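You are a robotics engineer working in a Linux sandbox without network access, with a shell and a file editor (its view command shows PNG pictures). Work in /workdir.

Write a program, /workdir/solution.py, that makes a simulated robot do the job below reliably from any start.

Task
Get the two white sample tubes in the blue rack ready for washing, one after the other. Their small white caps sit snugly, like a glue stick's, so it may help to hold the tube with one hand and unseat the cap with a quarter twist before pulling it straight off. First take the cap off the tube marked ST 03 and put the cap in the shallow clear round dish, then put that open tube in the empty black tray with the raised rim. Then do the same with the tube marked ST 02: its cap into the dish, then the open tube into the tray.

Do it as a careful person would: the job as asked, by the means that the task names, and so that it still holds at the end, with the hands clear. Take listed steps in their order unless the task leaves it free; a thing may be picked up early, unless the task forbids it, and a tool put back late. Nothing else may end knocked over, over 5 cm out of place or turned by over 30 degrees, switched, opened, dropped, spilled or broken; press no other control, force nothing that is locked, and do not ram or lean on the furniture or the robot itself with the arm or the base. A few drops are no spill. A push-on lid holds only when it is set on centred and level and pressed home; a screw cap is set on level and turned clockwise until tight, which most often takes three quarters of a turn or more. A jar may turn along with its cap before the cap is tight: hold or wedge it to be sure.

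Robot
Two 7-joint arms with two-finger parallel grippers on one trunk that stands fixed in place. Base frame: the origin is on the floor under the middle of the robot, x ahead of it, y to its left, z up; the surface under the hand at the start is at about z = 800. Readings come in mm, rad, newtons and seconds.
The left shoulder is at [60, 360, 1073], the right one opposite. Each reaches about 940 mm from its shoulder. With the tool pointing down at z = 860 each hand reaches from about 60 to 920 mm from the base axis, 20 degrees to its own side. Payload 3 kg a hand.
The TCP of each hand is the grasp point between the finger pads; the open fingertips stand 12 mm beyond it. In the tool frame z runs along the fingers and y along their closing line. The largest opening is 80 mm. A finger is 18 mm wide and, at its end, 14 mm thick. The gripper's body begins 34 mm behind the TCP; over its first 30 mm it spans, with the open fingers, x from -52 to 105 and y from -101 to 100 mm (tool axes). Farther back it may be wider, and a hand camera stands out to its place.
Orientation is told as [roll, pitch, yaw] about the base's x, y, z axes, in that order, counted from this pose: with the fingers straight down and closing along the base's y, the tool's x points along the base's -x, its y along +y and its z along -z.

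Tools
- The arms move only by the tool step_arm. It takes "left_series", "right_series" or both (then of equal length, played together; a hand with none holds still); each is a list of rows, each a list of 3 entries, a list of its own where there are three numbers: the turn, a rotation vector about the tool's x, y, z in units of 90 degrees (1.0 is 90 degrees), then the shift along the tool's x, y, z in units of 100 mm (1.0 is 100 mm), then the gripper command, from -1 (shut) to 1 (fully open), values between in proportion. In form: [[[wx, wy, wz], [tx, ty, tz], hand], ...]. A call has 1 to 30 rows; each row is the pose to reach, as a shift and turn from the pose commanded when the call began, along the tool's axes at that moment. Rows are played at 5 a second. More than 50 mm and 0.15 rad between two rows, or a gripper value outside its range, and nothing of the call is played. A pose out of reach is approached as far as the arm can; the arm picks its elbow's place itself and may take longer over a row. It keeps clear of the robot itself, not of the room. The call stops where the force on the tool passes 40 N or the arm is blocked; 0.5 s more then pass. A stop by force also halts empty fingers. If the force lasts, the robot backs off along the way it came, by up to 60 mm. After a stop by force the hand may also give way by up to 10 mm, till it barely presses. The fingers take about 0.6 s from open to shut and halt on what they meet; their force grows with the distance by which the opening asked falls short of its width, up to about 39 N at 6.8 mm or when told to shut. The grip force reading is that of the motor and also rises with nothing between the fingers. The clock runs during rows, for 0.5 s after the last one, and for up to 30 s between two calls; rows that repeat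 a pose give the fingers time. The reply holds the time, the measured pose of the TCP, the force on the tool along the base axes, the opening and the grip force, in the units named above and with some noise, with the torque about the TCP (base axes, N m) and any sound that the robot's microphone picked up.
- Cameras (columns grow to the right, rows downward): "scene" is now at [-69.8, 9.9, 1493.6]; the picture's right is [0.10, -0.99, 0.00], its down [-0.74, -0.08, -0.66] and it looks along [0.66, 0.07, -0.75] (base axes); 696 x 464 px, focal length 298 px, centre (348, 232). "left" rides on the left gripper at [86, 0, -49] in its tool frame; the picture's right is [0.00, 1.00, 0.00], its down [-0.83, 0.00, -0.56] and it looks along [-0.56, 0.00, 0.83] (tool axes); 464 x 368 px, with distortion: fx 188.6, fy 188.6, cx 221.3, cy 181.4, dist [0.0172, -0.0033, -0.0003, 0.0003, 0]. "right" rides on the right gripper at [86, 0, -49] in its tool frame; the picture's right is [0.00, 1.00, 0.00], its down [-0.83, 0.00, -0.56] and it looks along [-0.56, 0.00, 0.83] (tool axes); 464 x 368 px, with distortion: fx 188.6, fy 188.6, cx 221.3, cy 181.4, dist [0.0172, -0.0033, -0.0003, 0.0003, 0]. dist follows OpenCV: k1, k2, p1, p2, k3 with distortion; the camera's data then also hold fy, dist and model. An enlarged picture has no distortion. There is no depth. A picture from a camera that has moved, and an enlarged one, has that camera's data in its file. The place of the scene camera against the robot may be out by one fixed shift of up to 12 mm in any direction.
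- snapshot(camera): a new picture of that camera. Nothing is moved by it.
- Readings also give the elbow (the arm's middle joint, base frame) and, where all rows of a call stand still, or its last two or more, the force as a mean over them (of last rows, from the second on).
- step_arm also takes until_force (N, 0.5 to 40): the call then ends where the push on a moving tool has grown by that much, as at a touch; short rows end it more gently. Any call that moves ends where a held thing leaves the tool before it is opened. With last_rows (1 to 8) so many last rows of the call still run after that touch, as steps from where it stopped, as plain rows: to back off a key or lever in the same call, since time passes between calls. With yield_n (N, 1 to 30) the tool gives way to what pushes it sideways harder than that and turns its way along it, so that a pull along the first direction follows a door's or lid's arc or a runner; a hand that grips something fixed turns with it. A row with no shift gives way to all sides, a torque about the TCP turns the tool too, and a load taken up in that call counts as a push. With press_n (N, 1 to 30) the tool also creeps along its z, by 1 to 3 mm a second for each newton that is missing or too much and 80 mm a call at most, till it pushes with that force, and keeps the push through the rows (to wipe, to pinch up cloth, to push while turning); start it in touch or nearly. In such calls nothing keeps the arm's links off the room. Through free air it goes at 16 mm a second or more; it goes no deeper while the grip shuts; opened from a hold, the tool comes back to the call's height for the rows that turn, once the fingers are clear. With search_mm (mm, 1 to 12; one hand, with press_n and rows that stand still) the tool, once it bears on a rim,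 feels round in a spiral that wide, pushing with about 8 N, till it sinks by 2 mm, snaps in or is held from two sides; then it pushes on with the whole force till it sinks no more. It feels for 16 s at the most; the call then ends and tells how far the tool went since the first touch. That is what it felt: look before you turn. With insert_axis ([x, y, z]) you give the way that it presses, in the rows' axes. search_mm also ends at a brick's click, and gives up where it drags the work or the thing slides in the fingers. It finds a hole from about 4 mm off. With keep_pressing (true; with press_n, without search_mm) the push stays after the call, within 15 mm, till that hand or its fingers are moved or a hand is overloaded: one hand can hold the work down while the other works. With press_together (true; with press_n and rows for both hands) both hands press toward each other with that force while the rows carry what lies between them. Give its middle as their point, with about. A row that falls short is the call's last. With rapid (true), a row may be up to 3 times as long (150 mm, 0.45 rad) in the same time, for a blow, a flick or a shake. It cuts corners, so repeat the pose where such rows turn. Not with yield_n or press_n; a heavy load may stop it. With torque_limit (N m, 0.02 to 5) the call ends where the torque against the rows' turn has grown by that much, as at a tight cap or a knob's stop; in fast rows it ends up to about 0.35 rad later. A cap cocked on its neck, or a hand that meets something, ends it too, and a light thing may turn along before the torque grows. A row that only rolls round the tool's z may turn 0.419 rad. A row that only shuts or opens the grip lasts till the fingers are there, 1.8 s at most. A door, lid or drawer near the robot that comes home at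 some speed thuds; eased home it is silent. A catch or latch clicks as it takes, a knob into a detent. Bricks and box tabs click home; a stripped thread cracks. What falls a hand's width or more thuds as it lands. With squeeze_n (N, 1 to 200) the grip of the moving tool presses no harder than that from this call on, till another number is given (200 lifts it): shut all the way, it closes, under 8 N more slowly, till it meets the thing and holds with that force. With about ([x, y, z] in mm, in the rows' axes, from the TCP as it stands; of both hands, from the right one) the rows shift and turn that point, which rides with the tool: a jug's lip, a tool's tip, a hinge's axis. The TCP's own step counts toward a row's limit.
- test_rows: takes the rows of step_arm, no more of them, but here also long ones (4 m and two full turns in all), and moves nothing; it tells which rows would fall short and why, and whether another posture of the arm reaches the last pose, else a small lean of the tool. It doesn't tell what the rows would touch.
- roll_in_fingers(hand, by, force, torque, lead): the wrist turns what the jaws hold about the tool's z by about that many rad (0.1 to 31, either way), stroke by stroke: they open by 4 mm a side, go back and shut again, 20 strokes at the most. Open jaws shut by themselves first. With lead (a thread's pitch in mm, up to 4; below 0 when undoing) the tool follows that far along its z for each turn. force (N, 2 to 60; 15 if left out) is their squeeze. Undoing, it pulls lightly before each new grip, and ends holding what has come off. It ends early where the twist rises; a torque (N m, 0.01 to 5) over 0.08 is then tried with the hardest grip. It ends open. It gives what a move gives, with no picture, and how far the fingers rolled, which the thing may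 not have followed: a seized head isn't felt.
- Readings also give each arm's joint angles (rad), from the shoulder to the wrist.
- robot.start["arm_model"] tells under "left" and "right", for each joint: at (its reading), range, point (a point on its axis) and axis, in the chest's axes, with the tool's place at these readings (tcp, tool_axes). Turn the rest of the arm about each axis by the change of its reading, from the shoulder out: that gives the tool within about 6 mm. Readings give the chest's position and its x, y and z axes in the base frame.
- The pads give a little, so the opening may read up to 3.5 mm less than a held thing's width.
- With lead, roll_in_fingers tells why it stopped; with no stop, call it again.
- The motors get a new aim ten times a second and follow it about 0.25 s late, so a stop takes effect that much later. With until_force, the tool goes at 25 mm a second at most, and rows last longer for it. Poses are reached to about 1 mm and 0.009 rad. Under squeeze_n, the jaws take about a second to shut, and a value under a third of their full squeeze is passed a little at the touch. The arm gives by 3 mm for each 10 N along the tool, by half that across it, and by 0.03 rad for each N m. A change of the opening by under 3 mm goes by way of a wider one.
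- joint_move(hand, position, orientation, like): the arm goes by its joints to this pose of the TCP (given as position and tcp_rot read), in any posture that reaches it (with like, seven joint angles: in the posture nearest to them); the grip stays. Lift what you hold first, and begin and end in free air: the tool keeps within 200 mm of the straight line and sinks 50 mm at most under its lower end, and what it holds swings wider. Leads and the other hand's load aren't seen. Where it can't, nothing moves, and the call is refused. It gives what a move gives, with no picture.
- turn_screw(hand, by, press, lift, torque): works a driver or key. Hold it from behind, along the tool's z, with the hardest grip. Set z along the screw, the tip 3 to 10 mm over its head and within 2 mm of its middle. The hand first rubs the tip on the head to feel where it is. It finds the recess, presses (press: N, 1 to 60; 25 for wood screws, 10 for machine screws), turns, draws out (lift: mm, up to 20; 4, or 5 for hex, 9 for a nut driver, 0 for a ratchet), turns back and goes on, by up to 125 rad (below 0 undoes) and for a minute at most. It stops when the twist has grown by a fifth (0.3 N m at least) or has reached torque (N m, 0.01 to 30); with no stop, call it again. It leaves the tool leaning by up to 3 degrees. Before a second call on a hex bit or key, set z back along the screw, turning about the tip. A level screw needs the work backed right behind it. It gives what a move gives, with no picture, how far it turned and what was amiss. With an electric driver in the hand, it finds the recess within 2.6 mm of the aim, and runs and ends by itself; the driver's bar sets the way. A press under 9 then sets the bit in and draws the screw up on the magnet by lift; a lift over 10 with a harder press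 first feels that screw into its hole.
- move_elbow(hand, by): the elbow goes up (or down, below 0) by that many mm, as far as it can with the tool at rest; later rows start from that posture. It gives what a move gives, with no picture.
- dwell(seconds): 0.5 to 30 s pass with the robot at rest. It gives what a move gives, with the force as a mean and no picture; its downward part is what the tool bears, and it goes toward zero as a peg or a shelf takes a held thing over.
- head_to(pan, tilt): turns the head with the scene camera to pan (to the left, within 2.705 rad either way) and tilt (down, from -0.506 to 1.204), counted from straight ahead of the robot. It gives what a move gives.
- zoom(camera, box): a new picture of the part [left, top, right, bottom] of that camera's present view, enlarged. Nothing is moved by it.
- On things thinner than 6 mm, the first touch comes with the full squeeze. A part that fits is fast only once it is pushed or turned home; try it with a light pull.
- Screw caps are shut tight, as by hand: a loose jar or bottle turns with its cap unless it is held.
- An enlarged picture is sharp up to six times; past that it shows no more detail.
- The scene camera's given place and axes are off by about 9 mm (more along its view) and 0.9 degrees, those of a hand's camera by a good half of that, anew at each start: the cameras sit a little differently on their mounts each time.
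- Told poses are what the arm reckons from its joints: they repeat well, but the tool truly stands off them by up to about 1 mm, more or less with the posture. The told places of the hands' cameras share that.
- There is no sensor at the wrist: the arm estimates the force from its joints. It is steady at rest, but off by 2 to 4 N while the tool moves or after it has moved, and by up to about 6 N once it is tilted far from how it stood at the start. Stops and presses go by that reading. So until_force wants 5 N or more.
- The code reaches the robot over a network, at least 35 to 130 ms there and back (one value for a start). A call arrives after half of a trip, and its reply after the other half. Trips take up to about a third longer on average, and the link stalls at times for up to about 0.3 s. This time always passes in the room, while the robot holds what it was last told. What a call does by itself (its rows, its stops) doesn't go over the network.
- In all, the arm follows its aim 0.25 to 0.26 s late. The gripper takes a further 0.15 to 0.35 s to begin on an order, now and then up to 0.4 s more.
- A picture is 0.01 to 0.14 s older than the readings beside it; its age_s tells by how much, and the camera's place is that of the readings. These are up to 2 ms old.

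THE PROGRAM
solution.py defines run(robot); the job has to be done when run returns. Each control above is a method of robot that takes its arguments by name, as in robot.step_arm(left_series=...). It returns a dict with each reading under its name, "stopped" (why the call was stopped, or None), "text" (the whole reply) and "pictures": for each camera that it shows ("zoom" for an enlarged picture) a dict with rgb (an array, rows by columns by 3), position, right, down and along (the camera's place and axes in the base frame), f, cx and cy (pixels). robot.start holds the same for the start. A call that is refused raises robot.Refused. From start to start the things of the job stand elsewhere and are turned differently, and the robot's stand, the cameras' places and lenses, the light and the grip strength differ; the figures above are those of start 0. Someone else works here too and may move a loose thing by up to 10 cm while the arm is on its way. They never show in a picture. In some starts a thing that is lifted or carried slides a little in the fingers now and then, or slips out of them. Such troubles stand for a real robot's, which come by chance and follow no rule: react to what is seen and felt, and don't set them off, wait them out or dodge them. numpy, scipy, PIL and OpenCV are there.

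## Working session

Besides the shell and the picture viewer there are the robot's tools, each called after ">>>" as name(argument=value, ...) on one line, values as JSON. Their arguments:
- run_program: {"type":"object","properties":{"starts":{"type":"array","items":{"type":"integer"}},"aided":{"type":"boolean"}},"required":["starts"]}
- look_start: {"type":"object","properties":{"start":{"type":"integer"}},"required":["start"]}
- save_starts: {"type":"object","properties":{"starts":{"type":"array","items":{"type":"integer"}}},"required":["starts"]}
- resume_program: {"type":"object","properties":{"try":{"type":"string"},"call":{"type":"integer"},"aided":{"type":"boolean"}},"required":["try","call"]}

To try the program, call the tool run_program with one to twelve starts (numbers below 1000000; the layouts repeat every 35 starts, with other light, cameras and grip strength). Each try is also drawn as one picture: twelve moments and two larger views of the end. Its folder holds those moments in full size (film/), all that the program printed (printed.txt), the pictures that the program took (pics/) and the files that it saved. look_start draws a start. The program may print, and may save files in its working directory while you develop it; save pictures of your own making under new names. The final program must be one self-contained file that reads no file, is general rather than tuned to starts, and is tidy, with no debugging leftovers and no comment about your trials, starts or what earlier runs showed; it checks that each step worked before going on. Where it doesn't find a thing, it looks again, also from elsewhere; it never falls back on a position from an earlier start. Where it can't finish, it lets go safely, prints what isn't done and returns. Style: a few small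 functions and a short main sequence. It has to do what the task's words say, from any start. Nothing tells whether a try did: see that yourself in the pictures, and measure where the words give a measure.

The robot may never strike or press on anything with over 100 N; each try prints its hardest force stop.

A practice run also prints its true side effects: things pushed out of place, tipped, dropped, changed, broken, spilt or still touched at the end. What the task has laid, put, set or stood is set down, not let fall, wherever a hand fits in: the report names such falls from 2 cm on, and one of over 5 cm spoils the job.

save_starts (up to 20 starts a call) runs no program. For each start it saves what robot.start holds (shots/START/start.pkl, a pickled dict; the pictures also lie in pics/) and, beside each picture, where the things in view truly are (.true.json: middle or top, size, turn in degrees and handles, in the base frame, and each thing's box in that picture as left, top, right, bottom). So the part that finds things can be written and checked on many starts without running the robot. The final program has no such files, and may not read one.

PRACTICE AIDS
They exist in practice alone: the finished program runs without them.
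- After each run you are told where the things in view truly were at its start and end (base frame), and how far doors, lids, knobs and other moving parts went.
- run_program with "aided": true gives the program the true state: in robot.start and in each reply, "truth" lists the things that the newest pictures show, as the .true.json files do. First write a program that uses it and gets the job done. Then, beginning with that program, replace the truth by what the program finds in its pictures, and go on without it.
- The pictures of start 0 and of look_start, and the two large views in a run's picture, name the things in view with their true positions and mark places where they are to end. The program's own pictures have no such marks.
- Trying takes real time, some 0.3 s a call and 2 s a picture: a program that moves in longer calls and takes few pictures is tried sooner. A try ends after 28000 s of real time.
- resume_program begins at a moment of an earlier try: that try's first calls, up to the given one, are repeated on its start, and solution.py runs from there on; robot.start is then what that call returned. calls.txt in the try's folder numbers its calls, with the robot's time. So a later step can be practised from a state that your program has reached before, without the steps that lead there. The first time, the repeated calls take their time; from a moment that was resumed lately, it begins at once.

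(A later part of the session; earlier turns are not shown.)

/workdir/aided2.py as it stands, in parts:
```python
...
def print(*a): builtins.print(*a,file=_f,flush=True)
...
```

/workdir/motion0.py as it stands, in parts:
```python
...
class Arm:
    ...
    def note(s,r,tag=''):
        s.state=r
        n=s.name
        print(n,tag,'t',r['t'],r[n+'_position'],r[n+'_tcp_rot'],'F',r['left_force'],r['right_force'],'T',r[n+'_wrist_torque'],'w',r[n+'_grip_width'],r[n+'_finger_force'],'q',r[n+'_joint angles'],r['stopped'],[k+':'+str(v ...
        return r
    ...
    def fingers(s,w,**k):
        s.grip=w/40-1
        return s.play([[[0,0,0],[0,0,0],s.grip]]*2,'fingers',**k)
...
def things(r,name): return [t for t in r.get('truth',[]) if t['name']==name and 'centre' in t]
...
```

```bash
cd /workdir && cat sh.py mont.py ev.py && ls runs | tail -30 && ls runs/016_start5 && cat runs/016_start5/log.txt | cut -c1-260 | head -120
```

```text
import pickle,sys,cv2
from mont import mont
S=pickle.load(open(f'runs/{sys.argv[1]}/shots.pkl','rb'))
tags=sys.argv[4:]
ims=[]
for i,s in enumerate(S):
    if s['tag'] in tags or str(i) in tags:
        im=s['pic']['rgb'][...,::-1].copy();cv2.putText(im,f"{i} {s['tag']}",(4,16),0,.6,(0,255,0),2);ims.append(im)
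mont(ims,'v/a.png',int(sys.argv[2]),float(sys.argv[3]))
import sys,cv2,numpy as np
def mont(files,out,cols=2,scale=1.0):
    ims=[cv2.imread(f) if isinstance(f,str) else f for f in files]
    ims=[cv2.resize(i,None,fx=scale,fy=scale,interpolation=cv2.INTER_AREA if scale<1 else cv2.INTER_CUBIC) for i in ims]
    h=max(i.shape[0] for i in ims);w=max(i.shape[1] for i in ims)
    rows=(len(ims)+cols-1)//cols
    M=np.zeros((rows*h,cols*w,3),np.uint8)
    for k,i in enumerate(ims):
        M[k//cols*h:k//cols*h+i.shape[0],k%cols*w:k%cols*w+i.shape[1]]=i
    cv2.imwrite(out,M)
if __name__=='__main__':
    mont(sys.argv[4:],sys.argv[1],int(sys.argv[2]),float(sys.argv[3]))
import sys,re,glob,ast,numpy as np
for d in sorted(glob.glob(f'runs/{sys.argv[1]}_start*'),key=lambda s:int(s.split('start')[1])):
    print('==',d)
    last={};pull=[];ctx=''
    for l in open(d+'/log.txt'):
        if l.startswith(('left','right')):
            ctx=' '.join(l.split()[:7])
            m=re.search(r'F (\[.*?\]) (\[.*?\]).* w (\S+) (\S+) q \[.*?\] (.*)',l)
            if ' pull ' in l: pull.append(ast.literal_eval(m[2])[2]);w=m[3],m[4]
            elif pull: print('  pull',min(pull),w);pull=[]
            if m[5]!='None []' and 'as much as was asked' not in m[5] and not m[5].startswith("None ['stops so far"): print('  !',ctx,m[5][:200])
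        elif l.startswith('    L'):
            for n,c in re.findall(r"\('(dish|tray|rack)', (\[.*?\])",l):
                c=np.array(ast.literal_eval(c))
                if n in last and np.linalg.norm(c-last[n])>4: print('  moved',n,last[n],c,'at',ctx)
                last[n]=c
            m=re.match(r'    L (\[.*?\]) (\S+)',l)
            if m and 10<float(m[2])<22:
                p=np.array(ast.literal_eval(m[1]));ds=[np.linalg.norm(np.array(ast.literal_eval(c))-p) for c in re.findall(r"\('tube', (\[.*?\])",l)]
                if ds:
                    if 'in' in last and abs(min(ds)-last['in'])>3: print('  slide',round(last['in']),round(min(ds)),ctx)
                    last['in']=min(ds)
            elif m: last.pop('in',0)
            fin=l
        elif l.startswith(('FAIL','MOVED','DONE')): print('  ',l.strip(),ctx)
    print('  ',re.sub(r"\.0\b|[',]",'',fin.strip())[12:])
003_start0
004_start0
005_start0
006_start0
007_start0
008_start0
009_start0
009_start14
009_start5
010_start0
011_start0
012_start0
013_start5
014_start5
015_start5
016_start1
016_start13
016_start14
016_start17
016_start19
016_start2
016_start21
016_start3
016_start5
016_start6
calls.txt
film
film.png
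log.txt
pics
printed.txt
shots.pkl
solution.py
left move t 2.4 [470.4, 400.4, 1180.1] [-0.004, -0.002, -0.002] F [0.3, 0.7, 0.5] [-0.6, 0.5, 0.2] T [-0.15, 0.02, 0.04] w 80.0 0.0 q [0.195, -0.483, -0.241, 2.262, -0.11, 1.353, 0.002] None []
right move t 3.6 [479.8, -399.8, 1220.5] [0.003, 0.003, 0.0] F [0.0, 0.5, 0.8] [-0.4, 0.6, -0.4] T [-0.07, -0.2, -0.11] w 80.0 0.1 q [-0.065, -0.431, -0.024, 2.129, -0.007, 1.447, -0.087] None []
snap over
    L None None ('tube', [684.0, -214.0, 903.0], -105.0, 0) ('dish', [693.0, -343.0, 807.0], -116.0, 0) ('tube', [684.0, -148.0, 903.0], -80.0, 0) (' cap', [684.0, -214.0, 995.0], -105.0, 0) (' cap', [684.0, -148.0, 995.0], -80.0, 0)
snap tile
    L None None ('tube', [684.0, -214.0, 903.0], -105.0, 0) ('dish', [693.0, -343.0, 807.0], -116.0, 0) ('tube', [684.0, -148.0, 903.0], -80.0, 0) (' cap', [684.0, -214.0, 995.0], -105.0, 0) (' cap', [684.0, -148.0, 995.0], -80.0, 0)
snap tile
    L None None ('tube', [684.0, -214.0, 903.0], -105.0, 0) ('dish', [693.0, -343.0, 807.0], -116.0, 0) ('tube', [684.0, -148.0, 903.0], -80.0, 0) (' cap', [684.0, -214.0, 995.0], -105.0, 0) (' cap', [684.0, -148.0, 995.0], -80.0, 0)
right move t 7.8 [656.6, -145.6, 1074.3] [-0.009, -0.005, -0.902] F [0.0, 1.1, 1.2] [-0.3, -0.5, 0.0] T [0.13, -0.16, -0.19] w 80.0 0.0 q [0.098, 0.272, 0.279, 1.71, -0.089, 1.176, 1.306] None []
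snap measure
    L None None ('tube', [684.0, -214.0, 903.0], -105.0, 0) ('dish', [693.0, -343.0, 807.0], -116.0, 0) ('tube', [684.0, -148.0, 903.0], -80.0, 0) (' cap', [684.0, -148.0, 995.0], -80.0, 0) (' cap', [684.0, -214.0, 995.0], -105.0, 0) ('rack', [680.0, -115.0, 8
right move t 11.8 [656.6, -216.6, 1074.3] [-0.003, -0.009, 0.902] F [0.4, 0.4, 0.7] [-0.8, 0.5, -1.0] T [-0.04, -0.2, -0.2] w 80.0 0.1 q [-0.122, 0.202, 0.384, 1.817, -0.08, 1.127, -0.613] None []
snap measure
    L None None ('tube', [684.0, -214.0, 903.0], -105.0, 0) ('dish', [693.0, -343.0, 807.0], -116.0, 0) ('tube', [684.0, -148.0, 903.0], -80.0, 0) (' cap', [684.0, -214.0, 995.0], -105.0, 0) (' cap', [684.0, -148.0, 995.0], -80.0, 0) ('rack', [680.0, -115.0, 8
right move t 13.5 [704.1, -315.0, 1129.8] [0.004, 0.002, 0.801] F [0.4, 0.6, 0.9] [-0.2, 1.0, -0.8] T [0.02, -0.06, -0.02] w 80.0 0.1 q [-0.192, 0.288, 0.307, 1.548, -0.089, 1.321, -0.675] None []
left jump t 16.4 [514.1, -84.6, 1009.8] [0.002, 1.072, -3.142] F [-1.3, 1.0, -0.8] [-0.4, 0.1, 0.2] T [-0.15, 0.29, 0.3] w 80.0 0.1 q [0.904, 0.208, -0.007, 2.142, -1.634, 0.757, -0.942] None []
left fingers t 17.6 [514.2, -84.3, 1009.9] [0.003, 1.072, -3.138] F [-0.8, 1.2, -0.7] [0.2, 0.4, 0.0] T [-0.13, 0.36, 0.19] w 49.9 0.0 q [0.904, 0.206, -0.007, 2.142, -1.634, 0.756, -0.942] None []
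left move t 19.3 [558.1, -213.1, 920.7] [1.668, 1.571, -1.472] F [-1.5, 1.6, 0.9] [-0.5, -0.5, 1.6] T [-0.15, 0.52, 0.44] w 49.9 0.0 q [1.082, 0.812, -0.026, 1.627, -1.958, 1.239, -0.632] None []
snap pre
    L None None ('tube', [684.0, -214.0, 903.0], -105.0, 0) ('dish', [693.0, -343.0, 807.0], -116.0, 0) ('tube', [684.0, -148.0, 903.0], -80.0, 0) (' cap', [684.0, -214.0, 995.0], -105.0, 0) (' cap', [684.0, -148.0, 995.0], -80.0, 0) ('rack', [680.0, -115.0, 8
snap prez
    L None None ('tube', [684.0, -214.0, 903.0], -105.0, 0) ('dish', [693.0, -343.0, 807.0], -116.0, 0) ('tube', [684.0, -148.0, 903.0], -80.0, 0) (' cap', [684.0, -214.0, 995.0], -105.0, 0) (' cap', [684.0, -148.0, 995.0], -80.0, 0) ('rack', [680.0, -115.0, 8
left move t 21.9 [680.9, -214.8, 891.1] [0.028, 1.536, -3.116] F [-2.0, 1.0, -0.3] [-0.7, 0.4, 0.2] T [-0.14, 0.31, 0.53] w 49.9 0.1 q [0.929, 1.077, -0.061, 1.203, -1.99, 1.021, -0.737] None []
    L [680.9, -214.8, 891.1] 49.9 ('tube', [684.0, -214.0, 903.0], -105.0, 0) ('dish', [693.0, -343.0, 807.0], -116.0, 0) ('tube', [684.0, -148.0, 903.0], -80.0, 0) (' cap', [684.0, -214.0, 995.0], -105.0, 0) (' cap', [684.0, -148.0, 995.0], -80.0, 0) ('rack',
snap at
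    L None None ('tube', [684.0, -214.0, 903.0], -105.0, 0) ('dish', [693.0, -343.0, 807.0], -116.0, 0) ('tube', [684.0, -148.0, 903.0], -80.0, 0) (' cap', [684.0, -214.0, 995.0], -105.0, 0) (' cap', [684.0, -148.0, 995.0], -80.0, 0) ('rack', [680.0, -115.0, 8
left fingers t 23.5 [680.8, -214.8, 891.2] [0.024, 1.527, -3.119] F [-1.3, 1.5, -0.7] [-0.4, 0.3, 0.3] T [-0.11, 0.37, 0.44] w 19.1 27.4 q [0.927, 1.073, -0.058, 1.206, -1.986, 1.014, -0.74] None []
    L [680.8, -214.8, 891.2] 19.1 ('tube', [684.0, -215.0, 903.0], -105.0, 0) ('dish', [693.0, -343.0, 807.0], -116.0, 0) ('tube', [684.0, -148.0, 903.0], -80.0, 0) (' cap', [684.0, -215.0, 995.0], -105.0, 0) (' cap', [684.0, -148.0, 995.0], -80.0, 0) ('rack',
right fingers t 25.3 [703.6, -314.6, 1129.6] [0.002, 0.003, 0.801] F [-1.3, 1.7, -0.4] [0.0, 0.2, 0.4] T [0.0, -0.29, -0.2] w 49.9 0.1 q [-0.192, 0.288, 0.307, 1.55, -0.089, 1.321, -0.675] None []
right move t 27.0 [684.2, -213.8, 1049.8] [-0.209, -0.005, 0.295] F [-1.1, 0.0, -0.2] [-0.1, -0.6, 0.9] T [0.38, -0.05, 0.14] w 49.9 0.0 q [0.037, 0.305, 0.278, 1.737, -0.323, 1.127, 0.148] None []
right move t 29.0 [684.1, -213.5, 990.1] [-0.211, 0.004, 0.307] F [-2.4, 2.0, 0.6] [0.5, 0.4, 1.5] T [0.13, -0.14, -0.07] w 49.9 0.1 q [0.045, 0.37, 0.262, 1.798, -0.36, 1.016, 0.178] None []
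right fingers t 30.7 [684.1, -214.0, 990.2] [-0.211, 0.004, 0.307] F [-1.3, 4.1, 0.8] [0.6, -0.7, 2.3] T [-0.04, -0.11, -0.04] w 23.8 26.8 q [0.044, 0.368, 0.262, 1.799, -0.36, 1.016, 0.178] None []
    L [680.7, -214.5, 891.2] 19.1 ('tube', [684.0, -214.0, 903.0], -105.0, 0) ('dish', [693.0, -343.0, 807.0], -116.0, 0) ('tube', [684.0, -148.0, 903.0], -80.0, 0) (' cap', [684.0, -214.0, 995.0], -105.0, 0) (' cap', [684.0, -148.0, 995.0], -80.0, 0) ('rack',
right twist t 34.5 [683.4, -214.3, 990.8] [-0.201, 0.0, 1.977] F [-0.6, 1.6, 0.5] [-1.3, -0.5, 0.5] T [0.01, 0.06, -0.16] w 22.6 27.2 q [-0.347, 0.325, 0.6, 1.981, -0.222, 0.702, -1.611] None []
    L [681.0, -214.6, 891.4] 19.1 ('tube', [684.0, -214.0, 904.0], -103.0, 1) ('dish', [693.0, -343.0, 807.0], -116.0, 0) ('tube', [684.0, -148.0, 903.0], -80.0, 0) (' cap', [683.0, -213.0, 995.0], -22.0, 2) (' cap', [684.0, -148.0, 995.0], -80.0, 0) ('rack', 
right pull t 37.1 [683.8, -214.5, 1002.5] [-0.203, 0.005, 1.977] F [-1.8, 4.2, 18.0] [0.6, -3.1, -21.4] T [-0.02, 0.0, -0.28] w 22.6 27.2 q [-0.351, 0.305, 0.606, 1.972, -0.211, 0.723, -1.616] None []
right pull t 38.4 [684.1, -214.6, 1004.6] [-0.203, 0.005, 1.977] F [-2.9, 4.6, 21.7] [1.4, -3.5, -24.8] T [0.02, -0.05, -0.16] w 22.6 26.6 q [-0.351, 0.304, 0.607, 1.97, -0.209, 0.728, -1.618] None []
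right pull t 39.6 [683.3, -214.5, 1006.2] [-0.195, 0.005, 1.977] F [-2.3, 4.8, 23.4] [0.1, -3.2, -26.1] T [-0.21, 0.05, -0.18] w 22.6 26.8 q [-0.351, 0.3, 0.609, 1.967, -0.206, 0.74, -1.62] None []
right pull t 40.8 [683.3, -214.9, 1008.1] [-0.194, 0.004, 1.977] F [-1.7, 4.7, 26.5] [0.1, -2.5, -28.5] T [-0.35, 0.16, -0.16] w 22.2 26.7 q [-0.353, 0.3, 0.609, 1.963, -0.202, 0.749, -1.623] None []
right pull t 42.8 [683.6, -214.2, 1020.6] [-0.211, 0.003, 1.977] F [-1.5, 1.4, -1.2] [0.2, 0.5, 1.2] T [-0.18, -0.25, -0.19] w 21.4 26.6 q [-0.361, 0.278, 0.618, 1.963, -0.183, 0.747, -1.635] None ['heard:pop']
right move t 44.6 [684.5, -214.1, 1070.7] [-0.211, 0.003, 1.977] F [-1.4, 1.3, -0.2] [-1.5, 1.0, -1.2] T [-0.25, -0.41, -0.18] w 21.4 26.8 q [-0.375, 0.216, 0.635, 1.902, -0.126, 0.859, -1.672] None []
    L [681.0, -214.8, 891.3] 19.1 ('tube', [684.0, -215.0, 904.0], -103.0, 1) ('dish', [693.0, -343.0, 807.0], -116.0, 0) ('tube', [686.0, -150.0, 903.0], -80.0, 0) (' cap', [684.0, -213.0, 1074.0], -22.0, 9) (' cap', [686.0, -150.0, 995.0], -80.0, 0) ('rack',
snap held
    L None None ('tube', [684.0, -215.0, 904.0], -103.0, 1) ('dish', [693.0, -343.0, 807.0], -116.0, 0) ('tube', [686.0, -150.0, 903.0], -80.0, 0) (' cap', [684.0, -213.0, 1074.0], -22.0, 9) (' cap', [686.0, -150.0, 995.0], -80.0, 0) ('rack', [681.0, -117.0, 8
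snap opened
    L None None ('tube', [684.0, -215.0, 904.0], -103.0, 1) ('dish', [693.0, -343.0, 807.0], -116.0, 0) ('tube', [686.0, -150.0, 903.0], -80.0, 0) (' cap', [684.0, -213.0, 1074.0], -22.0, 9) (' cap', [686.0, -150.0, 995.0], -80.0, 0) ('rack', [681.0, -117.0, 8
left fingers t 46.5 [681.0, -214.8, 891.4] [0.014, 1.527, -3.129] F [-0.9, 1.6, 0.7] [-1.0, 1.4, -1.1] T [-0.1, 0.43, 0.5] w 49.9 0.1 q [0.927, 1.073, -0.059, 1.204, -1.984, 1.014, -0.74] None []
left move t 48.4 [556.1, -213.5, 919.1] [-1.742, 1.571, 1.402] F [-0.7, 1.8, 0.4] [-0.8, -1.3, -1.2] T [-0.05, 0.37, 0.46] w 49.9 0.0 q [1.103, 0.813, -0.047, 1.628, -1.948, 1.232, -0.63] None []
snap open tube
    L None None ('tube', [684.0, -215.0, 903.0], -103.0, 0) ('dish', [693.0, -343.0, 807.0], -116.0, 0) ('tube', [686.0, -150.0, 903.0], -80.0, 0) (' cap', [683.0, -213.0, 1074.0], -22.0, 9) (' cap', [686.0, -150.0, 995.0], -80.0, 0) ('rack', [681.0, -117.0, 8
right move t 51.1 [663.9, -344.0, 1070.1] [-0.004, 0.0, 0.804] F [-1.9, 1.2, -0.1] [-1.3, 0.2, 0.1] T [-0.05, -0.36, -0.09] w 21.4 27.2 q [-0.38, 0.185, 0.436, 1.854, -0.091, 1.119, -0.717] None []
    L [555.6, -213.4, 919.4] 49.9 ('tube', [684.0, -215.0, 903.0], -103.0, 0) ('dish', [693.0, -343.0, 807.0], -116.0, 0) ('tube', [686.0, -150.0, 903.0], -80.0, 0) (' cap', [665.0, -343.0, 1073.0], -89.0, 3) (' cap', [686.0, -150.0, 995.0], -80.0, 0) ('rack',
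left move t 52.8 [513.4, -84.9, 1010.1] [-0.005, 1.073, 3.128] F [-1.0, 2.0, -0.8] [0.2, 0.5, 0.7] T [-0.13, 0.15, 0.19] w 49.9 0.1 q [0.909, 0.204, -0.012, 2.145, -1.641, 0.754, -0.942] None []
left jump t 55.8 [469.3, 400.4, 1179.9] [0.003, -0.002, -1.497] F [0.0, -0.1, 1.2] [-0.3, 1.0, -0.2] T [0.07, -0.03, 0.15] w 49.9 0.2 q [-0.082, -0.473, -0.014, 2.269, -0.005, 1.34, -1.592] None []
    L [469.3, 400.4, 1179.9] 49.9 ('tube', [684.0, -215.0, 903.0], -103.0, 0) ('dish', [693.0, -343.0, 807.0], -116.0, 0) ('tube', [686.0, -150.0, 903.0], -80.0, 0) (' cap', [665.0, -342.0, 1074.0], -89.0, 3) (' cap', [686.0, -150.0, 995.0], -80.0, 0) ('rack',
snap over2
    L None None ('tube', [684.0, -215.0, 903.0], -103.0, 0) ('dish', [693.0, -343.0, 807.0], -116.0, 0) ('tube', [686.0, -150.0, 903.0], -80.0, 0) (' cap', [665.0, -342.0, 1074.0], -89.0, 3) (' cap', [686.0, -150.0, 995.0], -80.0, 0) ('rack', [681.0, -117.0, 8
right move t 56.8 [664.3, -343.4, 1070.4] [-0.004, 0.0, 0.804] F [-0.3, 0.1, 1.1] [0.1, 0.3, -0.2] T [-0.03, -0.11, 0.06] w 21.4 27.1 q [-0.38, 0.187, 0.436, 1.852, -0.089, 1.121, -0.717] None []
right move t 60.2 [702.6, -353.0, 1069.3] [0.0, 0.003, -0.794] F [-1.5, 2.1, 1.4] [-1.0, 0.1, 0.6] T [-0.1, -0.37, -0.13] w 21.4 26.9 q [-0.213, 0.3, 0.253, 1.684, -0.079, 1.171, 0.855] None []
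    L [469.6, 400.3, 1179.8] 49.9 ('tube', [684.0, -215.0, 903.0], -103.0, 0) ('dish', [693.0, -343.0, 807.0], -116.0, 0) ('tube', [686.0, -150.0, 903.0], -80.0, 0) (' cap', [704.0, -354.0, 1073.0], 180.0, 3) (' cap', [686.0, -150.0, 995.0], -80.0, 0) ('rack',
snap dish
    L None None ('tube', [684.0, -215.0, 903.0], -103.0, 0) ('dish', [693.0, -343.0, 807.0], -116.0, 0) ('tube', [686.0, -150.0, 903.0], -80.0, 0) (' cap', [704.0, -354.0, 1074.0], 180.0, 3) (' cap', [686.0, -150.0, 995.0], -80.0, 0) ('rack', [681.0, -117.0, 8
snap dishz
    L None None ('tube', [684.0, -215.0, 903.0], -103.0, 0) ('dish', [693.0, -343.0, 807.0], -116.0, 0) ('tube', [686.0, -150.0, 903.0], -80.0, 0) (' cap', [704.0, -355.0, 1074.0], 179.0, 3) (' cap', [686.0, -150.0, 995.0], -80.0, 0) ('rack', [681.0, -117.0, 8
right move t 62.1 [702.7, -352.7, 900.1] [0.0, 0.002, -0.804] F [0.1, 2.0, 0.0] [-0.8, -0.5, 1.3] T [0.08, -0.22, -0.24] w 21.4 26.5 q [-0.216, 0.501, 0.248, 1.845, -0.161, 0.815, 0.916] None []
    L [469.4, 400.3, 1180.0] 49.9 ('tube', [684.0, -215.0, 903.0], -103.0, 0) ('dish', [693.0, -343.0, 807.0], -116.0, 0) ('tube', [686.0, -150.0, 903.0], -80.0, 0) (' cap', [704.0, -354.0, 904.0], 179.0, 3) (' cap', [686.0, -150.0, 995.0], -80.0, 0) ('rack', 
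snap dish low
    L None None ('tube', [684.0, -215.0, 903.0], -103.0, 0) ('dish', [693.0, -343.0, 807.0], -116.0, 0) ('tube', [686.0, -150.0, 903.0], -80.0, 0) (' cap', [704.0, -354.0, 903.0], 179.0, 3) (' cap', [686.0, -150.0, 995.0], -80.0, 0) ('rack', [681.0, -117.0, 81
right move t 66.5 [702.6, -354.4, 815.6] [-0.002, 0.004, -0.804] F [-0.2, 0.9, 1.1] [-0.6, -0.1, 1.2] T [0.03, -0.25, -0.08] w 21.4 26.9 q [-0.208, 0.658, 0.229, 1.838, -0.222, 0.674, 0.955] None []
    L [470.0, 400.1, 1179.7] 49.9 ('tube', [684.0, -215.0, 903.0], -103.0, 0) ('dish', [693.0, -343.0, 807.0], -116.0, 0) ('tube', [686.0, -150.0, 903.0], -80.0, 0) (' cap', [704.0, -355.0, 819.0], 179.0, 3) ('rack', [681.0, -117.0, 819.0], -90.0, 0) (' cap', 
snap dish at
    L None None ('tube', [684.0, -215.0, 903.0], -103.0, 0) ('dish', [693.0, -343.0, 807.0], -116.0, 0) ('tube', [686.0, -150.0, 903.0], -80.0, 0) (' cap', [704.0, -355.0, 819.0], 179.0, 3) ('rack', [681.0, -117.0, 819.0], -90.0, 0) (' cap', [686.0, -150.0, 99
right fingers t 68.1 [702.6, -354.0, 815.8] [-0.002, 0.004, -0.804] F [-0.5, 0.9, 0.9] [0.5, 0.8, 0.3] T [-0.01, -0.12, -0.12] w 31.6 0.1 q [-0.208, 0.658, 0.229, 1.838, -0.222, 0.674, 0.955] None []
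    L [470.0, 400.1, 1179.7] 49.9 ('tube', [684.0, -215.0, 903.0], -103.0, 0) ('dish', [693.0, -343.0, 807.0], -116.0, 0) ('tube', [686.0, -150.0, 903.0], -80.0, 0) (' cap', [701.0, -358.0, 819.0], 179.0, 5) ('rack', [681.0, -117.0, 819.0], -90.0, 0) (' cap', 
right move t 69.5 [702.7, -352.8, 899.7] [0.005, -0.003, -0.798] F [-1.2, 1.5, 0.5] [-0.6, 1.5, 0.3] T [-0.16, -0.18, -0.09] w 31.6 0.1 q [-0.225, 0.499, 0.257, 1.854, -0.169, 0.801, 0.916] None []
snap dish after
    L None None ('tube', [684.0, -215.0, 903.0], -103.0, 0) ('dish', [693.0, -343.0, 807.0], -116.0, 0) ('tube', [686.0, -150.0, 903.0], -80.0, 0) (' cap', [700.0, -357.0, 903.0], 179.0, 5) (' cap', [686.0, -150.0, 995.0], -80.0, 0) ('rack', [681.0, -117.0, 81
right move t 71.2 [702.3, -351.9, 1079.7] [-0.003, -0.007, -0.796] F [-0.6, 0.8, 0.0] [-0.1, -0.8, 0.4] T [0.05, -0.17, -0.21] w 31.6 0.0 q [-0.225, 0.29, 0.272, 1.672, -0.091, 1.189, 0.866] None []
right move t 73.3 [480.3, -399.8, 1220.3] [0.005, 0.0, -0.005] F [-0.4, 0.1, 1.2] [-0.2, -0.5, 0.6] T [0.11, -0.17, -0.24] w 31.6 0.1 q [-0.314, -0.44, 0.175, 2.131, 0.079, 1.447, -0.162] None []
left jump t 76.3 [514.0, -84.5, 1010.1] [-0.005, 1.07, 3.138] F [-1.0, 1.7, -0.8] [-0.5, 0.1, 0.6] T [-0.24, 0.13, 0.16] w 49.9 0.0 q [0.899, 0.208, 0.002, 2.142, -1.628, 0.761, -0.948] None []
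left fingers t 77.3 [514.0, -84.2, 1010.2] [-0.003, 1.07, 3.14] F [-0.7, 1.0, -1.0] [-0.2, 0.5, 0.2] T [-0.13, 0.2, 0.16] w 49.9 0.0 q [0.897, 0.206, 0.002, 2.142, -1.628, 0.759, -0.948] None []
left move t 79.0 [558.7, -213.3, 921.0] [-0.112, 1.571, 3.028] F [1.2, 2.5, 1.3] [-0.7, 0.9, 0.0] T [-0.1, 0.32, 0.37] w 49.9 0.0 q [1.098, 0.81, -0.049, 1.625, -1.95, 1.223, -0.63] None []
snap pre2
    L None None ('tube', [684.0, -215.0, 903.0], -103.0, 0) ('dish', [693.0, -343.0, 807.0], -116.0, 0) ('tube', [686.0, -150.0, 903.0], -80.0, 0) (' cap', [481.0, -404.0, 1224.0], -135.0, 5) (' cap', [686.0, -150.0, 995.0], -80.0, 0) ('rack', [681.0, -117.0, 
left move t 81.5 [680.8, -215.7, 912.2] [-0.339, 1.571, 2.803] F [-1.0, 1.3, 0.4] [-0.5, 0.8, 0.0] T [0.03, 0.45, 0.49] w 49.9 0.1 q [0.951, 1.045, -0.089, 1.223, -1.988, 1.031, -0.733] None []
left fingers t 83.5 [680.8, -215.8, 912.3] [-0.098, 1.571, 3.042] F [-0.2, 1.4, -0.3] [-0.3, 1.3, 0.5] T [-0.08, 0.36, 0.49] w 17.6 26.8 q [0.951, 1.044, -0.089, 1.225, -1.988, 1.031, -0.731] None []
    L [680.8, -215.8, 912.3] 17.6 ('tube', [684.0, -216.0, 903.0], -103.0, 0) ('dish', [693.0, -343.0, 807.0], -116.0, 0) ('tube', [686.0, -150.0, 903.0], -80.0, 0) (' cap', [481.0, -404.0, 1223.0], -135.0, 1) (' cap', [686.0, -150.0, 995.0], -80.0, 0) ('rack'
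left move t 85.3 [680.7, -214.9, 987.7] [-0.082, 1.569, 3.058] F [-0.9, 2.4, -1.6] [-0.1, 0.0, 0.0] T [-0.1, 0.24, 0.27] w 17.6 27.7 q [0.953, 0.895, -0.096, 1.3, -1.96, 0.995, -0.805] None []
    L [680.7, -214.9, 987.7] 17.6 ('tube', [684.0, -215.0, 979.0], -103.0, 0) ('dish', [693.0, -343.0, 807.0], -116.0, 0) ('tube', [686.0, -150.0, 903.0], -80.0, 0) (' cap', [482.0, -404.0, 1223.0], -135.0, 1) (' cap', [686.0, -150.0, 995.0], -80.0, 0) ('rack'
snap lifted
    L None None ('tube', [683.0, -215.0, 979.0], -103.0, 0) ('dish', [693.0, -343.0, 807.0], -116.0, 0) ('tube', [686.0, -150.0, 903.0], -80.0, 0) (' cap', [482.0, -404.0, 1223.0], -135.0, 1) (' cap', [686.0, -150.0, 995.0], -80.0, 0) ('rack', [681.0, -117.0, 
left move t 86.8 [570.8, -214.8, 998.4] [-0.459, 1.571, 2.682] F [-0.3, 1.9, -0.5] [-0.6, 1.3, -0.7] T [-0.08, 0.37, 0.37] w 17.6 26.8 q [1.094, 0.679, -0.072, 1.648, -1.925, 1.161, -0.731] None []
    L [570.8, -214.8, 998.4] 17.6 ('tube', [574.0, -215.0, 989.0], -103.0, 0) ('dish', [693.0, -343.0, 807.0], -116.0, 0) ('tube', [686.0, -150.0, 903.0], -80.0, 0) (' cap', [481.0, -404.0, 1223.0], -135.0, 1) (' cap', [686.0, -150.0, 995.0], -80.0, 0) ('rack'
left move t 88.7 [513.2, -84.7, 1009.8] [0.007, 1.07, -3.135] F [-0.8, 2.0, -1.0] [-0.4, -0.7, 0.2] T [-0.07, 0.17, 0.22] w 17.6 27.3 q [0.934, 0.206, -0.035, 2.143, -1.628, 0.752, -0.941] None []
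    L [513.2, -84.7, 1009.8] 17.6 ('tube', [512.0, -85.0, 1001.0], -101.0, 29) ('dish', [693.0, -343.0, 807.0], -116.0, 0) ('tube', [686.0, -150.0, 903.0], -80.0, 0) (' cap', [482.0, -404.0, 1223.0], -135.0, 1) (' cap', [686.0, -150.0, 995.0], -80.0, 0) ('tray
left jump t 91.7 [461.7, 0.5, 1040.0] [0.004, 0.0, -1.417] F [-0.6, 0.7, -0.3] [-0.8, 0.3, -0.6] T [-0.1, 0.0, 0.11] w 17.6 27.2 q [0.735, 0.005, -0.003, 2.145, -0.002, 0.988, -0.686] None ['heard:thud']
    L [461.7, 0.5, 1040.0] 17.6 ('tube', [463.0, -8.0, 1037.0], 9.0, 90) ('dish', [693.0, -343.0, 807.0], -116.0, 0) ('tube', [686.0, -150.0, 903.0], -80.0, 0) ('tray', [498.0, -14.0, 812.0], 9.0, 0) (' cap', [686.0, -150.0, 995.0], -80.0, 0) ('rack', [681.0, 
snap tray
    L None None ('tube', [463.0, -8.0, 1037.0], 9.0, 90) ('dish', [693.0, -343.0, 807.0], -116.0, 0) ('tube', [686.0, -150.0, 903.0], -80.0, 0) ('tray', [498.0, -14.0, 812.0], 9.0, 0) (' cap', [686.0, -150.0, 995.0], -80.0, 0) ('rack', [681.0, -117.0, 819.0], 
snap tray scene
    L None None ('tube', [463.0, -8.0, 1037.0], 9.0, 90) ('dish', [693.0, -343.0, 807.0], -116.0, 0) ('tube', [686.0, -150.0, 903.0], -80.0, 0) ('tray', [498.0, -14.0, 812.0], 9.0, 0) (' cap', [686.0, -150.0, 995.0], -80.0, 0) ('rack', [681.0, -117.0, 819.0], 
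left move t 93.5 [465.7, -19.2, 919.7] [-0.005, -0.044, -1.412] F [-1.4, 1.7, 0.8] [-0.8, 0.3, -0.4] T [-0.22, -0.1, 0.03] w 17.6 27.0 q [0.724, 0.22, 0.023, 2.218, 0.042, 0.672, -0.698] None []
snap tray low
    L None None ('tube', [467.0, -28.0, 917.0], 10.0, 92) ('dish', [693.0, -343.0, 807.0], -116.0, 0) ('tube', [686.0, -150.0, 903.0], -80.0, 0) ('tray', [498.0, -14.0, 812.0], 9.0, 0) ('rack', [681.0, -117.0, 819.0], -90.0, 0) (' cap', [686.0, -150.0, 995.0],
left move t 94.6 [464.5, -10.3, 860.8] [0.003, -0.045, -1.41] F [0.2, 0.3, 0.3] [-0.5, 0.5, 0.2] T [0.05, 0.09, 0.08] w 17.6 27.8 q [0.714, 0.326, 0.024, 2.257, 0.037, 0.522, -0.705] None []
left move t 97.8 [463.5, -10.8, 819.8] [0.004, -0.051, -1.412] F [0.1, 1.2, 0.9] [-0.9, 1.0, -0.5] T [0.02, 0.08, 0.13] w 17.6 27.1 q [0.705, 0.421, 0.033, 2.251, 0.037, 0.429, -0.709] stopped in row 11 (left hand): the force on the tool changed by as much as 
    L [463.5, -10.8, 819.8] 17.6 ('tube', [465.0, -20.0, 817.0], 10.0, 94) ('dish', [693.0, -343.0, 807.0], -116.0, 0) ('tube', [686.0, -150.0, 903.0], -80.0, 0) ('tray', [498.0, -14.0, 812.0], 9.0, 0) ('rack', [681.0, -117.0, 819.0], -90.0, 0) (' cap', [485.0
snap tray at
    L None None ('tube', [465.0, -20.0, 817.0], 10.0, 94) ('dish', [693.0, -343.0, 807.0], -116.0, 0) ('tube', [686.0, -150.0, 903.0], -80.0, 0) ('tray', [498.0, -14.0, 812.0], 9.0, 0) ('rack', [681.0, -117.0, 819.0], -90.0, 0) (' cap', [485.0, -289.0, 811.0],
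left fingers t 99.4 [463.6, -10.8, 819.8] [-0.005, -0.049, -1.412] F [-0.3, 2.0, -0.2] [-0.7, 0.4, 0.0] T [-0.29, -0.05, 0.12] w 32.4 0.2 q [0.7, 0.422, 0.038, 2.246, 0.044, 0.44, -0.716] None []
    L [463.6, -10.8, 819.8] 32.4 ('tube', [466.0, -20.0, 817.0], 10.0, 94) ('dish', [693.0, -343.0, 807.0], -116.0, 0) ('tube', [686.0, -150.0, 903.0], -80.0, 0) ('tray', [498.0, -14.0, 812.0], 9.0, 0) ('rack', [681.0, -117.0, 819.0], -90.0, 0) (' cap', [485.0
left move t 101.2 [463.5, -11.0, 1039.9] [-0.002, -0.042, -1.421] F [-0.8, 0.5, 0.6] [-0.7, 0.6, 0.0] T [-0.02, -0.09, 0.01] w 32.4 0.0 q [0.674, 0.017, 0.063, 2.138, 0.033, 0.955, -0.703] None []
    L [463.5, -11.0, 1039.9] 32.4 ('tube', [466.0, -20.0, 817.0], 10.0, 94) ('dish', [693.0, -343.0, 807.0], -116.0, 0) ('tube', [686.0, -150.0, 903.0], -80.0, 0) ('tray', [498.0, -14.0, 812.0], 9.0, 0) (' cap', [686.0, -150.0, 995.0], -80.0, 0) ('rack', [681.
snap tray after
    L None None ('tube', [466.0, -20.0, 817.0], 10.0, 94) ('dish', [693.0, -343.0, 807.0], -116.0, 0) ('tube', [686.0, -150.0, 903.0], -80.0, 0) ('tray', [498.0, -14.0, 812.0], 9.0, 0) (' cap', [686.0, -150.0, 995.0], -80.0, 0) ('rack', [681.0, -117.0, 819.0],
left move t 104.3 [467.5, 400.3, 1180.4] [0.002, -0.046, -1.419] F [-1.2, 0.7, 0.8] [-1.1, 0.6, -0.4] T [0.05, -0.03, 0.0] w 32.4 0.1 q [0.37, -0.525, -0.396, 2.269, -0.154, 1.356, -1.363] None []
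right move t 107.1 [656.5, -146.0, 1074.7] [-0.005, -0.003, -0.904] F [-0.6, 1.4, 0.7] [0.0, 0.2, 0.6] T [0.03, -0.01, -0.13] w 31.6 0.0 q [-0.113, 0.295, 0.518, 1.712, -0.161, 1.18, 1.353] None []
snap measure
    L None None ('tube', [466.0, -20.0, 817.0], 10.0, 94) ('dish', [693.0, -343.0, 807.0], -116.0, 0) ('tube', [686.0, -150.0, 903.0], -80.0, 0) (' cap', [686.0, -150.0, 995.0], -80.0, 0) ('rack', [681.0, -117.0, 819.0], -90.0, 0) ('tray', [498.0, -14.0, 812.0
right move t 111.0 [656.0, -217.0, 1074.4] [0.004, -0.005, 0.902] F [-1.6, 0.7, 0.5] [-1.8, 2.5, -0.5] T [-0.2, -0.25, -0.23] w 31.6 0.0 q [-0.41, 0.246, 0.703, 1.808, -0.168, 1.147, -0.555] None []
```

```bash
cd /workdir && python sh.py 016_start5 3 1.0 'held' 'dish at' 'dish after' && for s in 3 5 6 14 17 19 21; do echo == $s; grep -A1 -E "^snap (dish at|dish after)|right fingers.* w 3[0-3]" runs/016_start$s/log.txt | grep -E "^    L" | python -c "
import sys,re
for l in sys.stdin:
    print(re.findall(r\"\(' cap', (\[.*?\], \S+ \d+)\)\",l))
"; done
```

```text
== 3
['[461.0, -444.0, 823.0], -135.0, 5', '[636.0, -98.0, 995.0], -80.0, 0']
['[461.0, -442.0, 817.0], -139.0, 31', '[636.0, -98.0, 995.0], -80.0, 0']
['[461.0, -438.0, 812.0], -135.0, 0', '[636.0, -98.0, 995.0], -80.0, 0']
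['[428.0, -444.0, 818.0], -90.0, 1', '[461.0, -438.0, 812.0], -135.0, 0']
['[429.0, -443.0, 812.0], -89.0, 0', '[461.0, -437.0, 812.0], -135.0, 0']
['[429.0, -443.0, 812.0], -89.0, 0', '[461.0, -437.0, 812.0], -135.0, 0']
== 5
['[704.0, -355.0, 819.0], 179.0, 3', '[686.0, -150.0, 995.0], -80.0, 0']
['[701.0, -358.0, 819.0], 179.0, 5', '[686.0, -150.0, 995.0], -80.0, 0']
['[700.0, -357.0, 903.0], 179.0, 5', '[686.0, -150.0, 995.0], -80.0, 0']
['[677.0, -343.0, 819.0], -90.0, 1', '[485.0, -289.0, 811.0], -164.0, 90']
['[677.0, -348.0, 813.0], -90.0, 0', '[485.0, -289.0, 811.0], -164.0, 90']
['[677.0, -348.0, 813.0], -90.0, 0', '[485.0, -289.0, 811.0], -164.0, 90']
== 6
['[704.0, -268.0, 823.0], -72.0, 7', '[684.0, -99.0, 995.0], -80.0, 0']
['[703.0, -266.0, 817.0], -75.0, 25', '[684.0, -99.0, 995.0], -80.0, 0']
['[700.0, -264.0, 813.0], -72.0, 0', '[684.0, -99.0, 995.0], -80.0, 0']
['[683.0, -278.0, 835.0], -88.0, 2', '[700.0, -264.0, 813.0], -71.0, 0']
['[683.0, -274.0, 836.0], -88.0, 5', '[700.0, -263.0, 813.0], -71.0, 0']
['[682.0, -274.0, 901.0], -88.0, 5', '[700.0, -263.0, 813.0], -71.0, 0']
== 14
['[711.0, -244.0, 818.0], -152.0, 1', '[636.0, -49.0, 995.0], -80.0, 0']
['[712.0, -240.0, 813.0], -152.0, 0', '[636.0, -49.0, 995.0], -80.0, 0']
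['[712.0, -240.0, 813.0], -152.0, 0', '[636.0, -49.0, 995.0], -80.0, 0']
['[681.0, -239.0, 818.0], -91.0, 0', '[712.0, -240.0, 813.0], -152.0, 0']
['[681.0, -243.0, 818.0], -91.0, 1', '[712.0, -239.0, 813.0], -152.0, 0']
['[682.0, -243.0, 899.0], -90.0, 1', '[712.0, -239.0, 813.0], -152.0, 0']
== 17
['[490.0, 26.0, 819.0], -135.0, 2', '[636.0, -51.0, 995.0], -80.0, 0']
['[490.0, 26.0, 812.0], -135.0, 0', '[636.0, -51.0, 995.0], -80.0, 0']
['[490.0, 26.0, 812.0], -135.0, 0', '[636.0, -51.0, 995.0], -80.0, 0']
['[459.0, 23.0, 819.0], -90.0, 1', '[490.0, 27.0, 812.0], -135.0, 0']
['[459.0, 22.0, 812.0], -91.0, 0', '[490.0, 28.0, 812.0], -135.0, 0']
['[458.0, 22.0, 812.0], -91.0, 0', '[489.0, 27.0, 812.0], -135.0, 0']
== 19
['[591.0, -338.0, 823.0], -136.0, 8', '[735.0, -149.0, 995.0], -80.0, 0']
['[591.0, -336.0, 817.0], -139.0, 30', '[735.0, -149.0, 995.0], -80.0, 0']
['[591.0, -331.0, 812.0], -134.0, 0', '[735.0, -149.0, 995.0], -80.0, 0']
['[563.0, -338.0, 823.0], -90.0, 7', '[590.0, -331.0, 812.0], -134.0, 0']
['[563.0, -334.0, 812.0], -89.0, 0', '[590.0, -331.0, 812.0], -134.0, 0']
['[563.0, -334.0, 812.0], -90.0, 0', '[590.0, -331.0, 812.0], -134.0, 0']
== 21
['[448.0, -248.0, 822.0], -129.0, 8', '[686.0, -99.0, 995.0], -80.0, 0']
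['[451.0, -247.0, 812.0], -134.0, 0', '[686.0, -99.0, 995.0], -80.0, 0']
['[451.0, -247.0, 812.0], -134.0, 0', '[686.0, -99.0, 995.0], -80.0, 0']
['[421.0, -249.0, 823.0], -94.0, 7', '[450.0, -248.0, 812.0], -134.0, 0']
['[420.0, -247.0, 816.0], -93.0, 20', '[450.0, -248.0, 812.0], -134.0, 0']
['[420.0, -245.0, 812.0], -91.0, 0', '[450.0, -248.0, 812.0], -134.0, 0']
```

View /workdir/v/a.png

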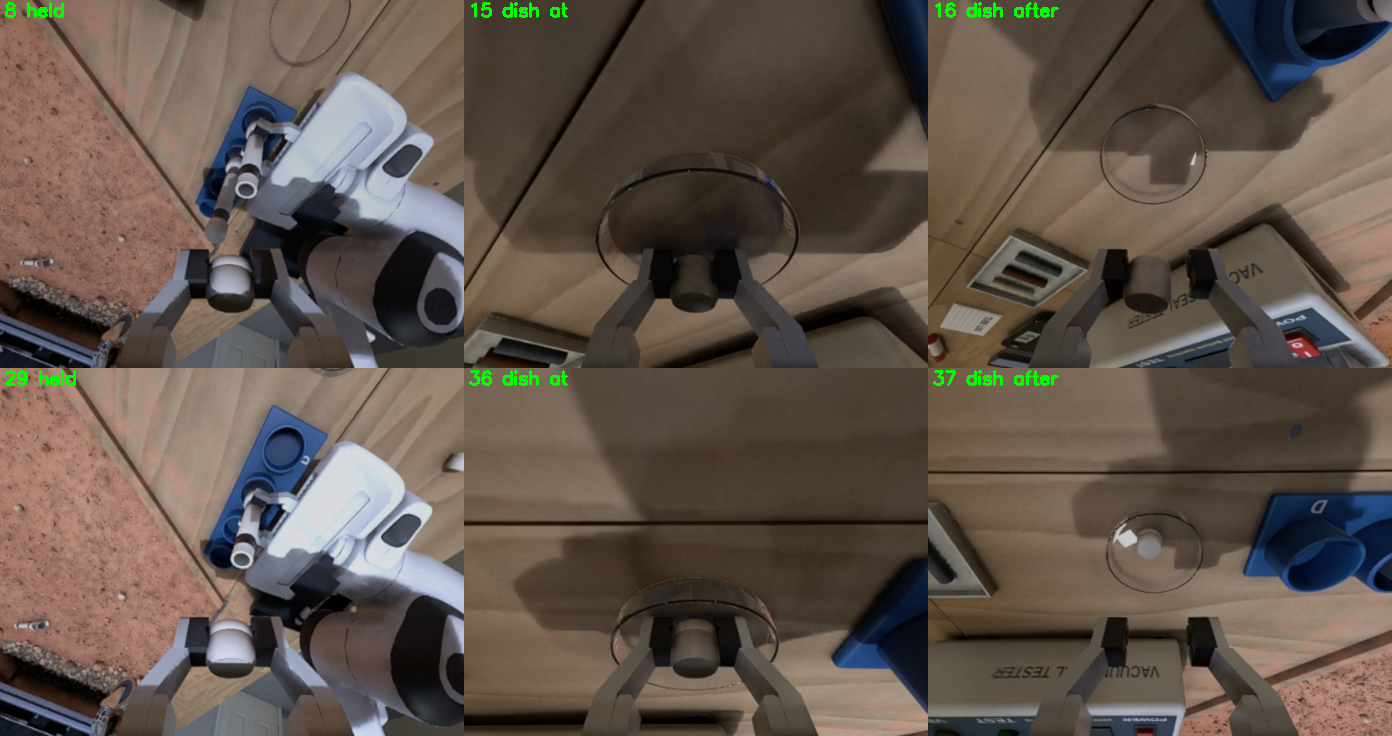

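```bash
cd /workdir && sed -n 38,56p runs/016_start5/calls.txt | cut -c1-150; grep -n -B3 -A3 "snap dish at" runs/016_start6/log.txt | grep -v "    L" | cut -c1-420; for s in 6 14; do grep -E "thud|right fingers.* w 3[0-3]" runs/016_start$s/log.txt | cut -c1-100; done; grep -n "" runs/016_start14/calls.txt | sed -n 108,135p | cut -c1-100
```

```text
38 55.8 s joint_move
39 55.9 s snapshot
40 56.8 s step_arm
41 60.2 s step_arm
42 60.3 s snapshot
43 60.4 s zoom
44 62.1 s step_arm
45 62.3 s snapshot
46 66.5 s step_arm
47 66.6 s snapshot
48 68.1 s step_arm
49 69.5 s step_arm
50 69.6 s snapshot
51 71.2 s step_arm
52 73.3 s step_arm
53 76.3 s joint_move
54 77.3 s step_arm
55 79.0 s step_arm
56 79.1 s snapshot
68-right move t 59.3 [704.2, -266.7, 816.6] [0.0, 0.0, 1.099] F [-0.2, 0.0, 0.4] [-1.2, -1.3, 4.0] T [0.01, 0.27, 0.02] w 21.8 27.6 q [-0.213, 0.707, 0.386, 1.794, -0.382, 0.714, -0.719] None []
70:snap dish at
72-right fingers t 61.1 [704.3, -266.7, 816.6] [0.002, 0.0, 1.099] F [-0.2, -0.1, 0.6] [1.0, 0.4, -0.8] T [-0.14, 0.21, 0.03] w 31.0 0.0 q [-0.215, 0.707, 0.386, 1.794, -0.38, 0.716, -0.721] None []
--
175-right move t 150.0 [685.0, -278.0, 833.8] [-0.002, -0.003, 0.001] F [0.9, -0.4, 0.1] [2.0, -1.0, 2.0] T [0.13, 0.4, -0.01] w 21.4 26.6 q [-0.503, 0.719, 0.677, 1.874, -0.637, 0.771, 0.527] stopped in row 16 (right hand): the force on the tool changed by as much as was asked; the commanded pose now lies on the row's line, as far along as the tool got ["stopped in row 16 (right hand):the force on the tool changed b
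177:snap dish at
179-right fingers t 151.4 [685.0, -278.9, 833.8] [0.0, 0.005, 0.002] F [1.0, -0.3, 0.2] [1.1, -1.4, 0.7] T [0.22, 0.22, -0.16] w 31.4 0.0 q [-0.503, 0.723, 0.679, 1.868, -0.63, 0.784, 0.52] None []
right fingers t 61.1 [704.3, -266.7, 816.6] [0.002, 0.0, 1.099] F [-0.2, -0.1, 0.6] [1.0, 0.4, -0.8]
right fingers t 151.4 [685.0, -278.9, 833.8] [0.0, 0.005, 0.002] F [1.0, -0.3, 0.2] [1.1, -1.4, 0.7]
right move t 156.2 [480.2, -399.8, 1219.6] [0.002, -0.007, 0.0] F [1.0, -0.3, 0.3] [1.6, -1.7, 0.7] 
right fingers t 65.2 [709.2, -242.7, 816.1] [0.0, 0.002, -0.302] F [-0.2, 0.0, 0.1] [0.1, 0.8, 2.6] 
right fingers t 160.9 [681.8, -237.9, 816.4] [0.0, 0.0, -0.005] F [-0.6, 0.8, 0.0] [0.2, 0.5, 1.8] T
right move t 166.2 [478.8, -400.0, 1218.4] [0.007, -0.007, -0.004] F [0.0, 0.3, -0.1] [0.8, -1.3, -1
108:108 152.9 s step_arm
109:109 153.0 s snapshot
110:110 153.1 s zoom
111:111 154.7 s step_arm
112:112 154.8 s snapshot
113:113 159.0 s step_arm
114:114 159.1 s snapshot
115:115 160.9 s step_arm
116:116 162.1 s step_arm
117:117 162.2 s snapshot
118:118 163.8 s step_arm
119:119 166.2 s step_arm
120:120 169.5 s joint_move
121:121 170.5 s step_arm
122:122 172.1 s step_arm
123:123 172.2 s snapshot
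124:124 174.6 s step_arm
125:125 176.5 s step_arm
126:126 178.1 s step_arm
127:127 178.2 s snapshot
128:128 179.4 s step_arm
129:129 181.0 s step_arm
130:130 184.8 s joint_move
131:131 184.9 s snapshot
132:132 185.0 s snapshot
133:133 186.4 s step_arm
134:134 186.5 s snapshot
135:135 187.5 s step_arm
```

```bash
cd /workdir && cat motion0.py > solution.py && cat >> solution.py <<'E'
def cap(r,tag): print('   CAP',tag,[(t['centre'],t['tilt']) for t in things(r,'tube cap')],r.get('right_position'),r.get('right_grip_width'),r.get('t'))
def run(robot):
    R=Arm(robot,'right');R.grip=-1
    R.note(robot.dwell(seconds=0.5))
    cap(R.fingers(31),'open31')
    cap(R.fingers(0),'shut')
    cap(R.fingers(31),'open31')
    cap(R.fingers(40),'open40')
    cap(R.fingers(0),'shut')
    cap(R.fingers(40),'open40')
E
```

```text
(no output)
```

>>> resume_program(try="016_start5", call=46, aided=true)

```text
start 5: the program ran to its end; ended at 77 s after 7 calls; force stops 0; side effects: tube/cap is still touched; dish is still touched; picture: runs/017_start5/film.png
truly, at the start (base frame, mm): sample tube middle [684.0, -214.0, 903.0], turned -105.0 degrees; petri dish middle [693.0, -343.0, 807.0], turned -116.0 degrees; black tube tray top [498.0, -14.0, 802.0], turned 9.0 degrees; sample tube middle [684.0, -148.0, 903.0], turned -80.0 degrees; tube cap middle [684.0, -148.0, 995.0], turned -80.0 degrees; tube cap middle [684.0, -214.0, 995.0], turned -105.0 degrees; black tube tray middle [498.0, -14.0, 812.0], turned 9.0 degrees; blue tube rack middle [680.0, -115.0, 819.0], turned -90.0 degrees
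truly, at the end (base frame, mm): sample tube middle [684.0, -215.0, 903.0], turned -103.0 degrees; petri dish middle [693.0, -344.0, 807.0], turned -117.0 degrees; black tube tray top [498.0, -14.0, 802.0], turned 9.0 degrees; sample tube middle [686.0, -150.0, 903.0], turned -80.0 degrees; tube cap middle [698.0, -360.0, 819.0], turned 179.0 degrees; grey rock core middle [695.0, -551.0, 809.0], turned -90.0 degrees; tester power switch middle [886.0, -353.0, 891.0], turned to -0.0 degrees (shut 0.0, open 18.0); white core tray middle [695.0, -590.0, 806.0], turned -90.0 degrees; brown rock core middle [695.0, -591.0, 809.0], turned -90.0 degrees; blue tube rack middle [681.0, -117.0, 819.0], turned -90.0 degrees; green test button middle [888.0, -510.0, 890.0], slid to -0.0 (shut 0.0, open 4.0); tube cap middle [686.0, -150.0, 995.0], turned -80.0 degrees; cream rock core middle [695.0, -631.0, 809.0], turned -90.0 degrees; vacuum seal tester middle [950.0, -470.0, 868.0], turned -90.0 degrees; vent valve middle [888.0, -580.0, 902.0], turned to 0.0 degrees (shut 0.0, open 90.0); tester lid middle [1000.0, -470.0, 945.0], turned to -0.0 degrees (shut 0.0, open 100.0)
truly, parts that move: tester power switch turns from 0 (shut) to 18 (open) degrees: -0 at the start, -0 to -0 on the way, -0 at the end; green test button slides from 0 (shut) to 4 (open) mm: -0 at the start, -0 to -0 on the way, -0 at the end; tester lid turns from 0 (shut) to 100 (open) degrees: -0 at the start, -0 to -0 on the way, -0 at the end; vent valve turns from 0 (shut) to 90 (open) degrees: 0 at the start, 0 to 0 on the way, 0 at the end
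```

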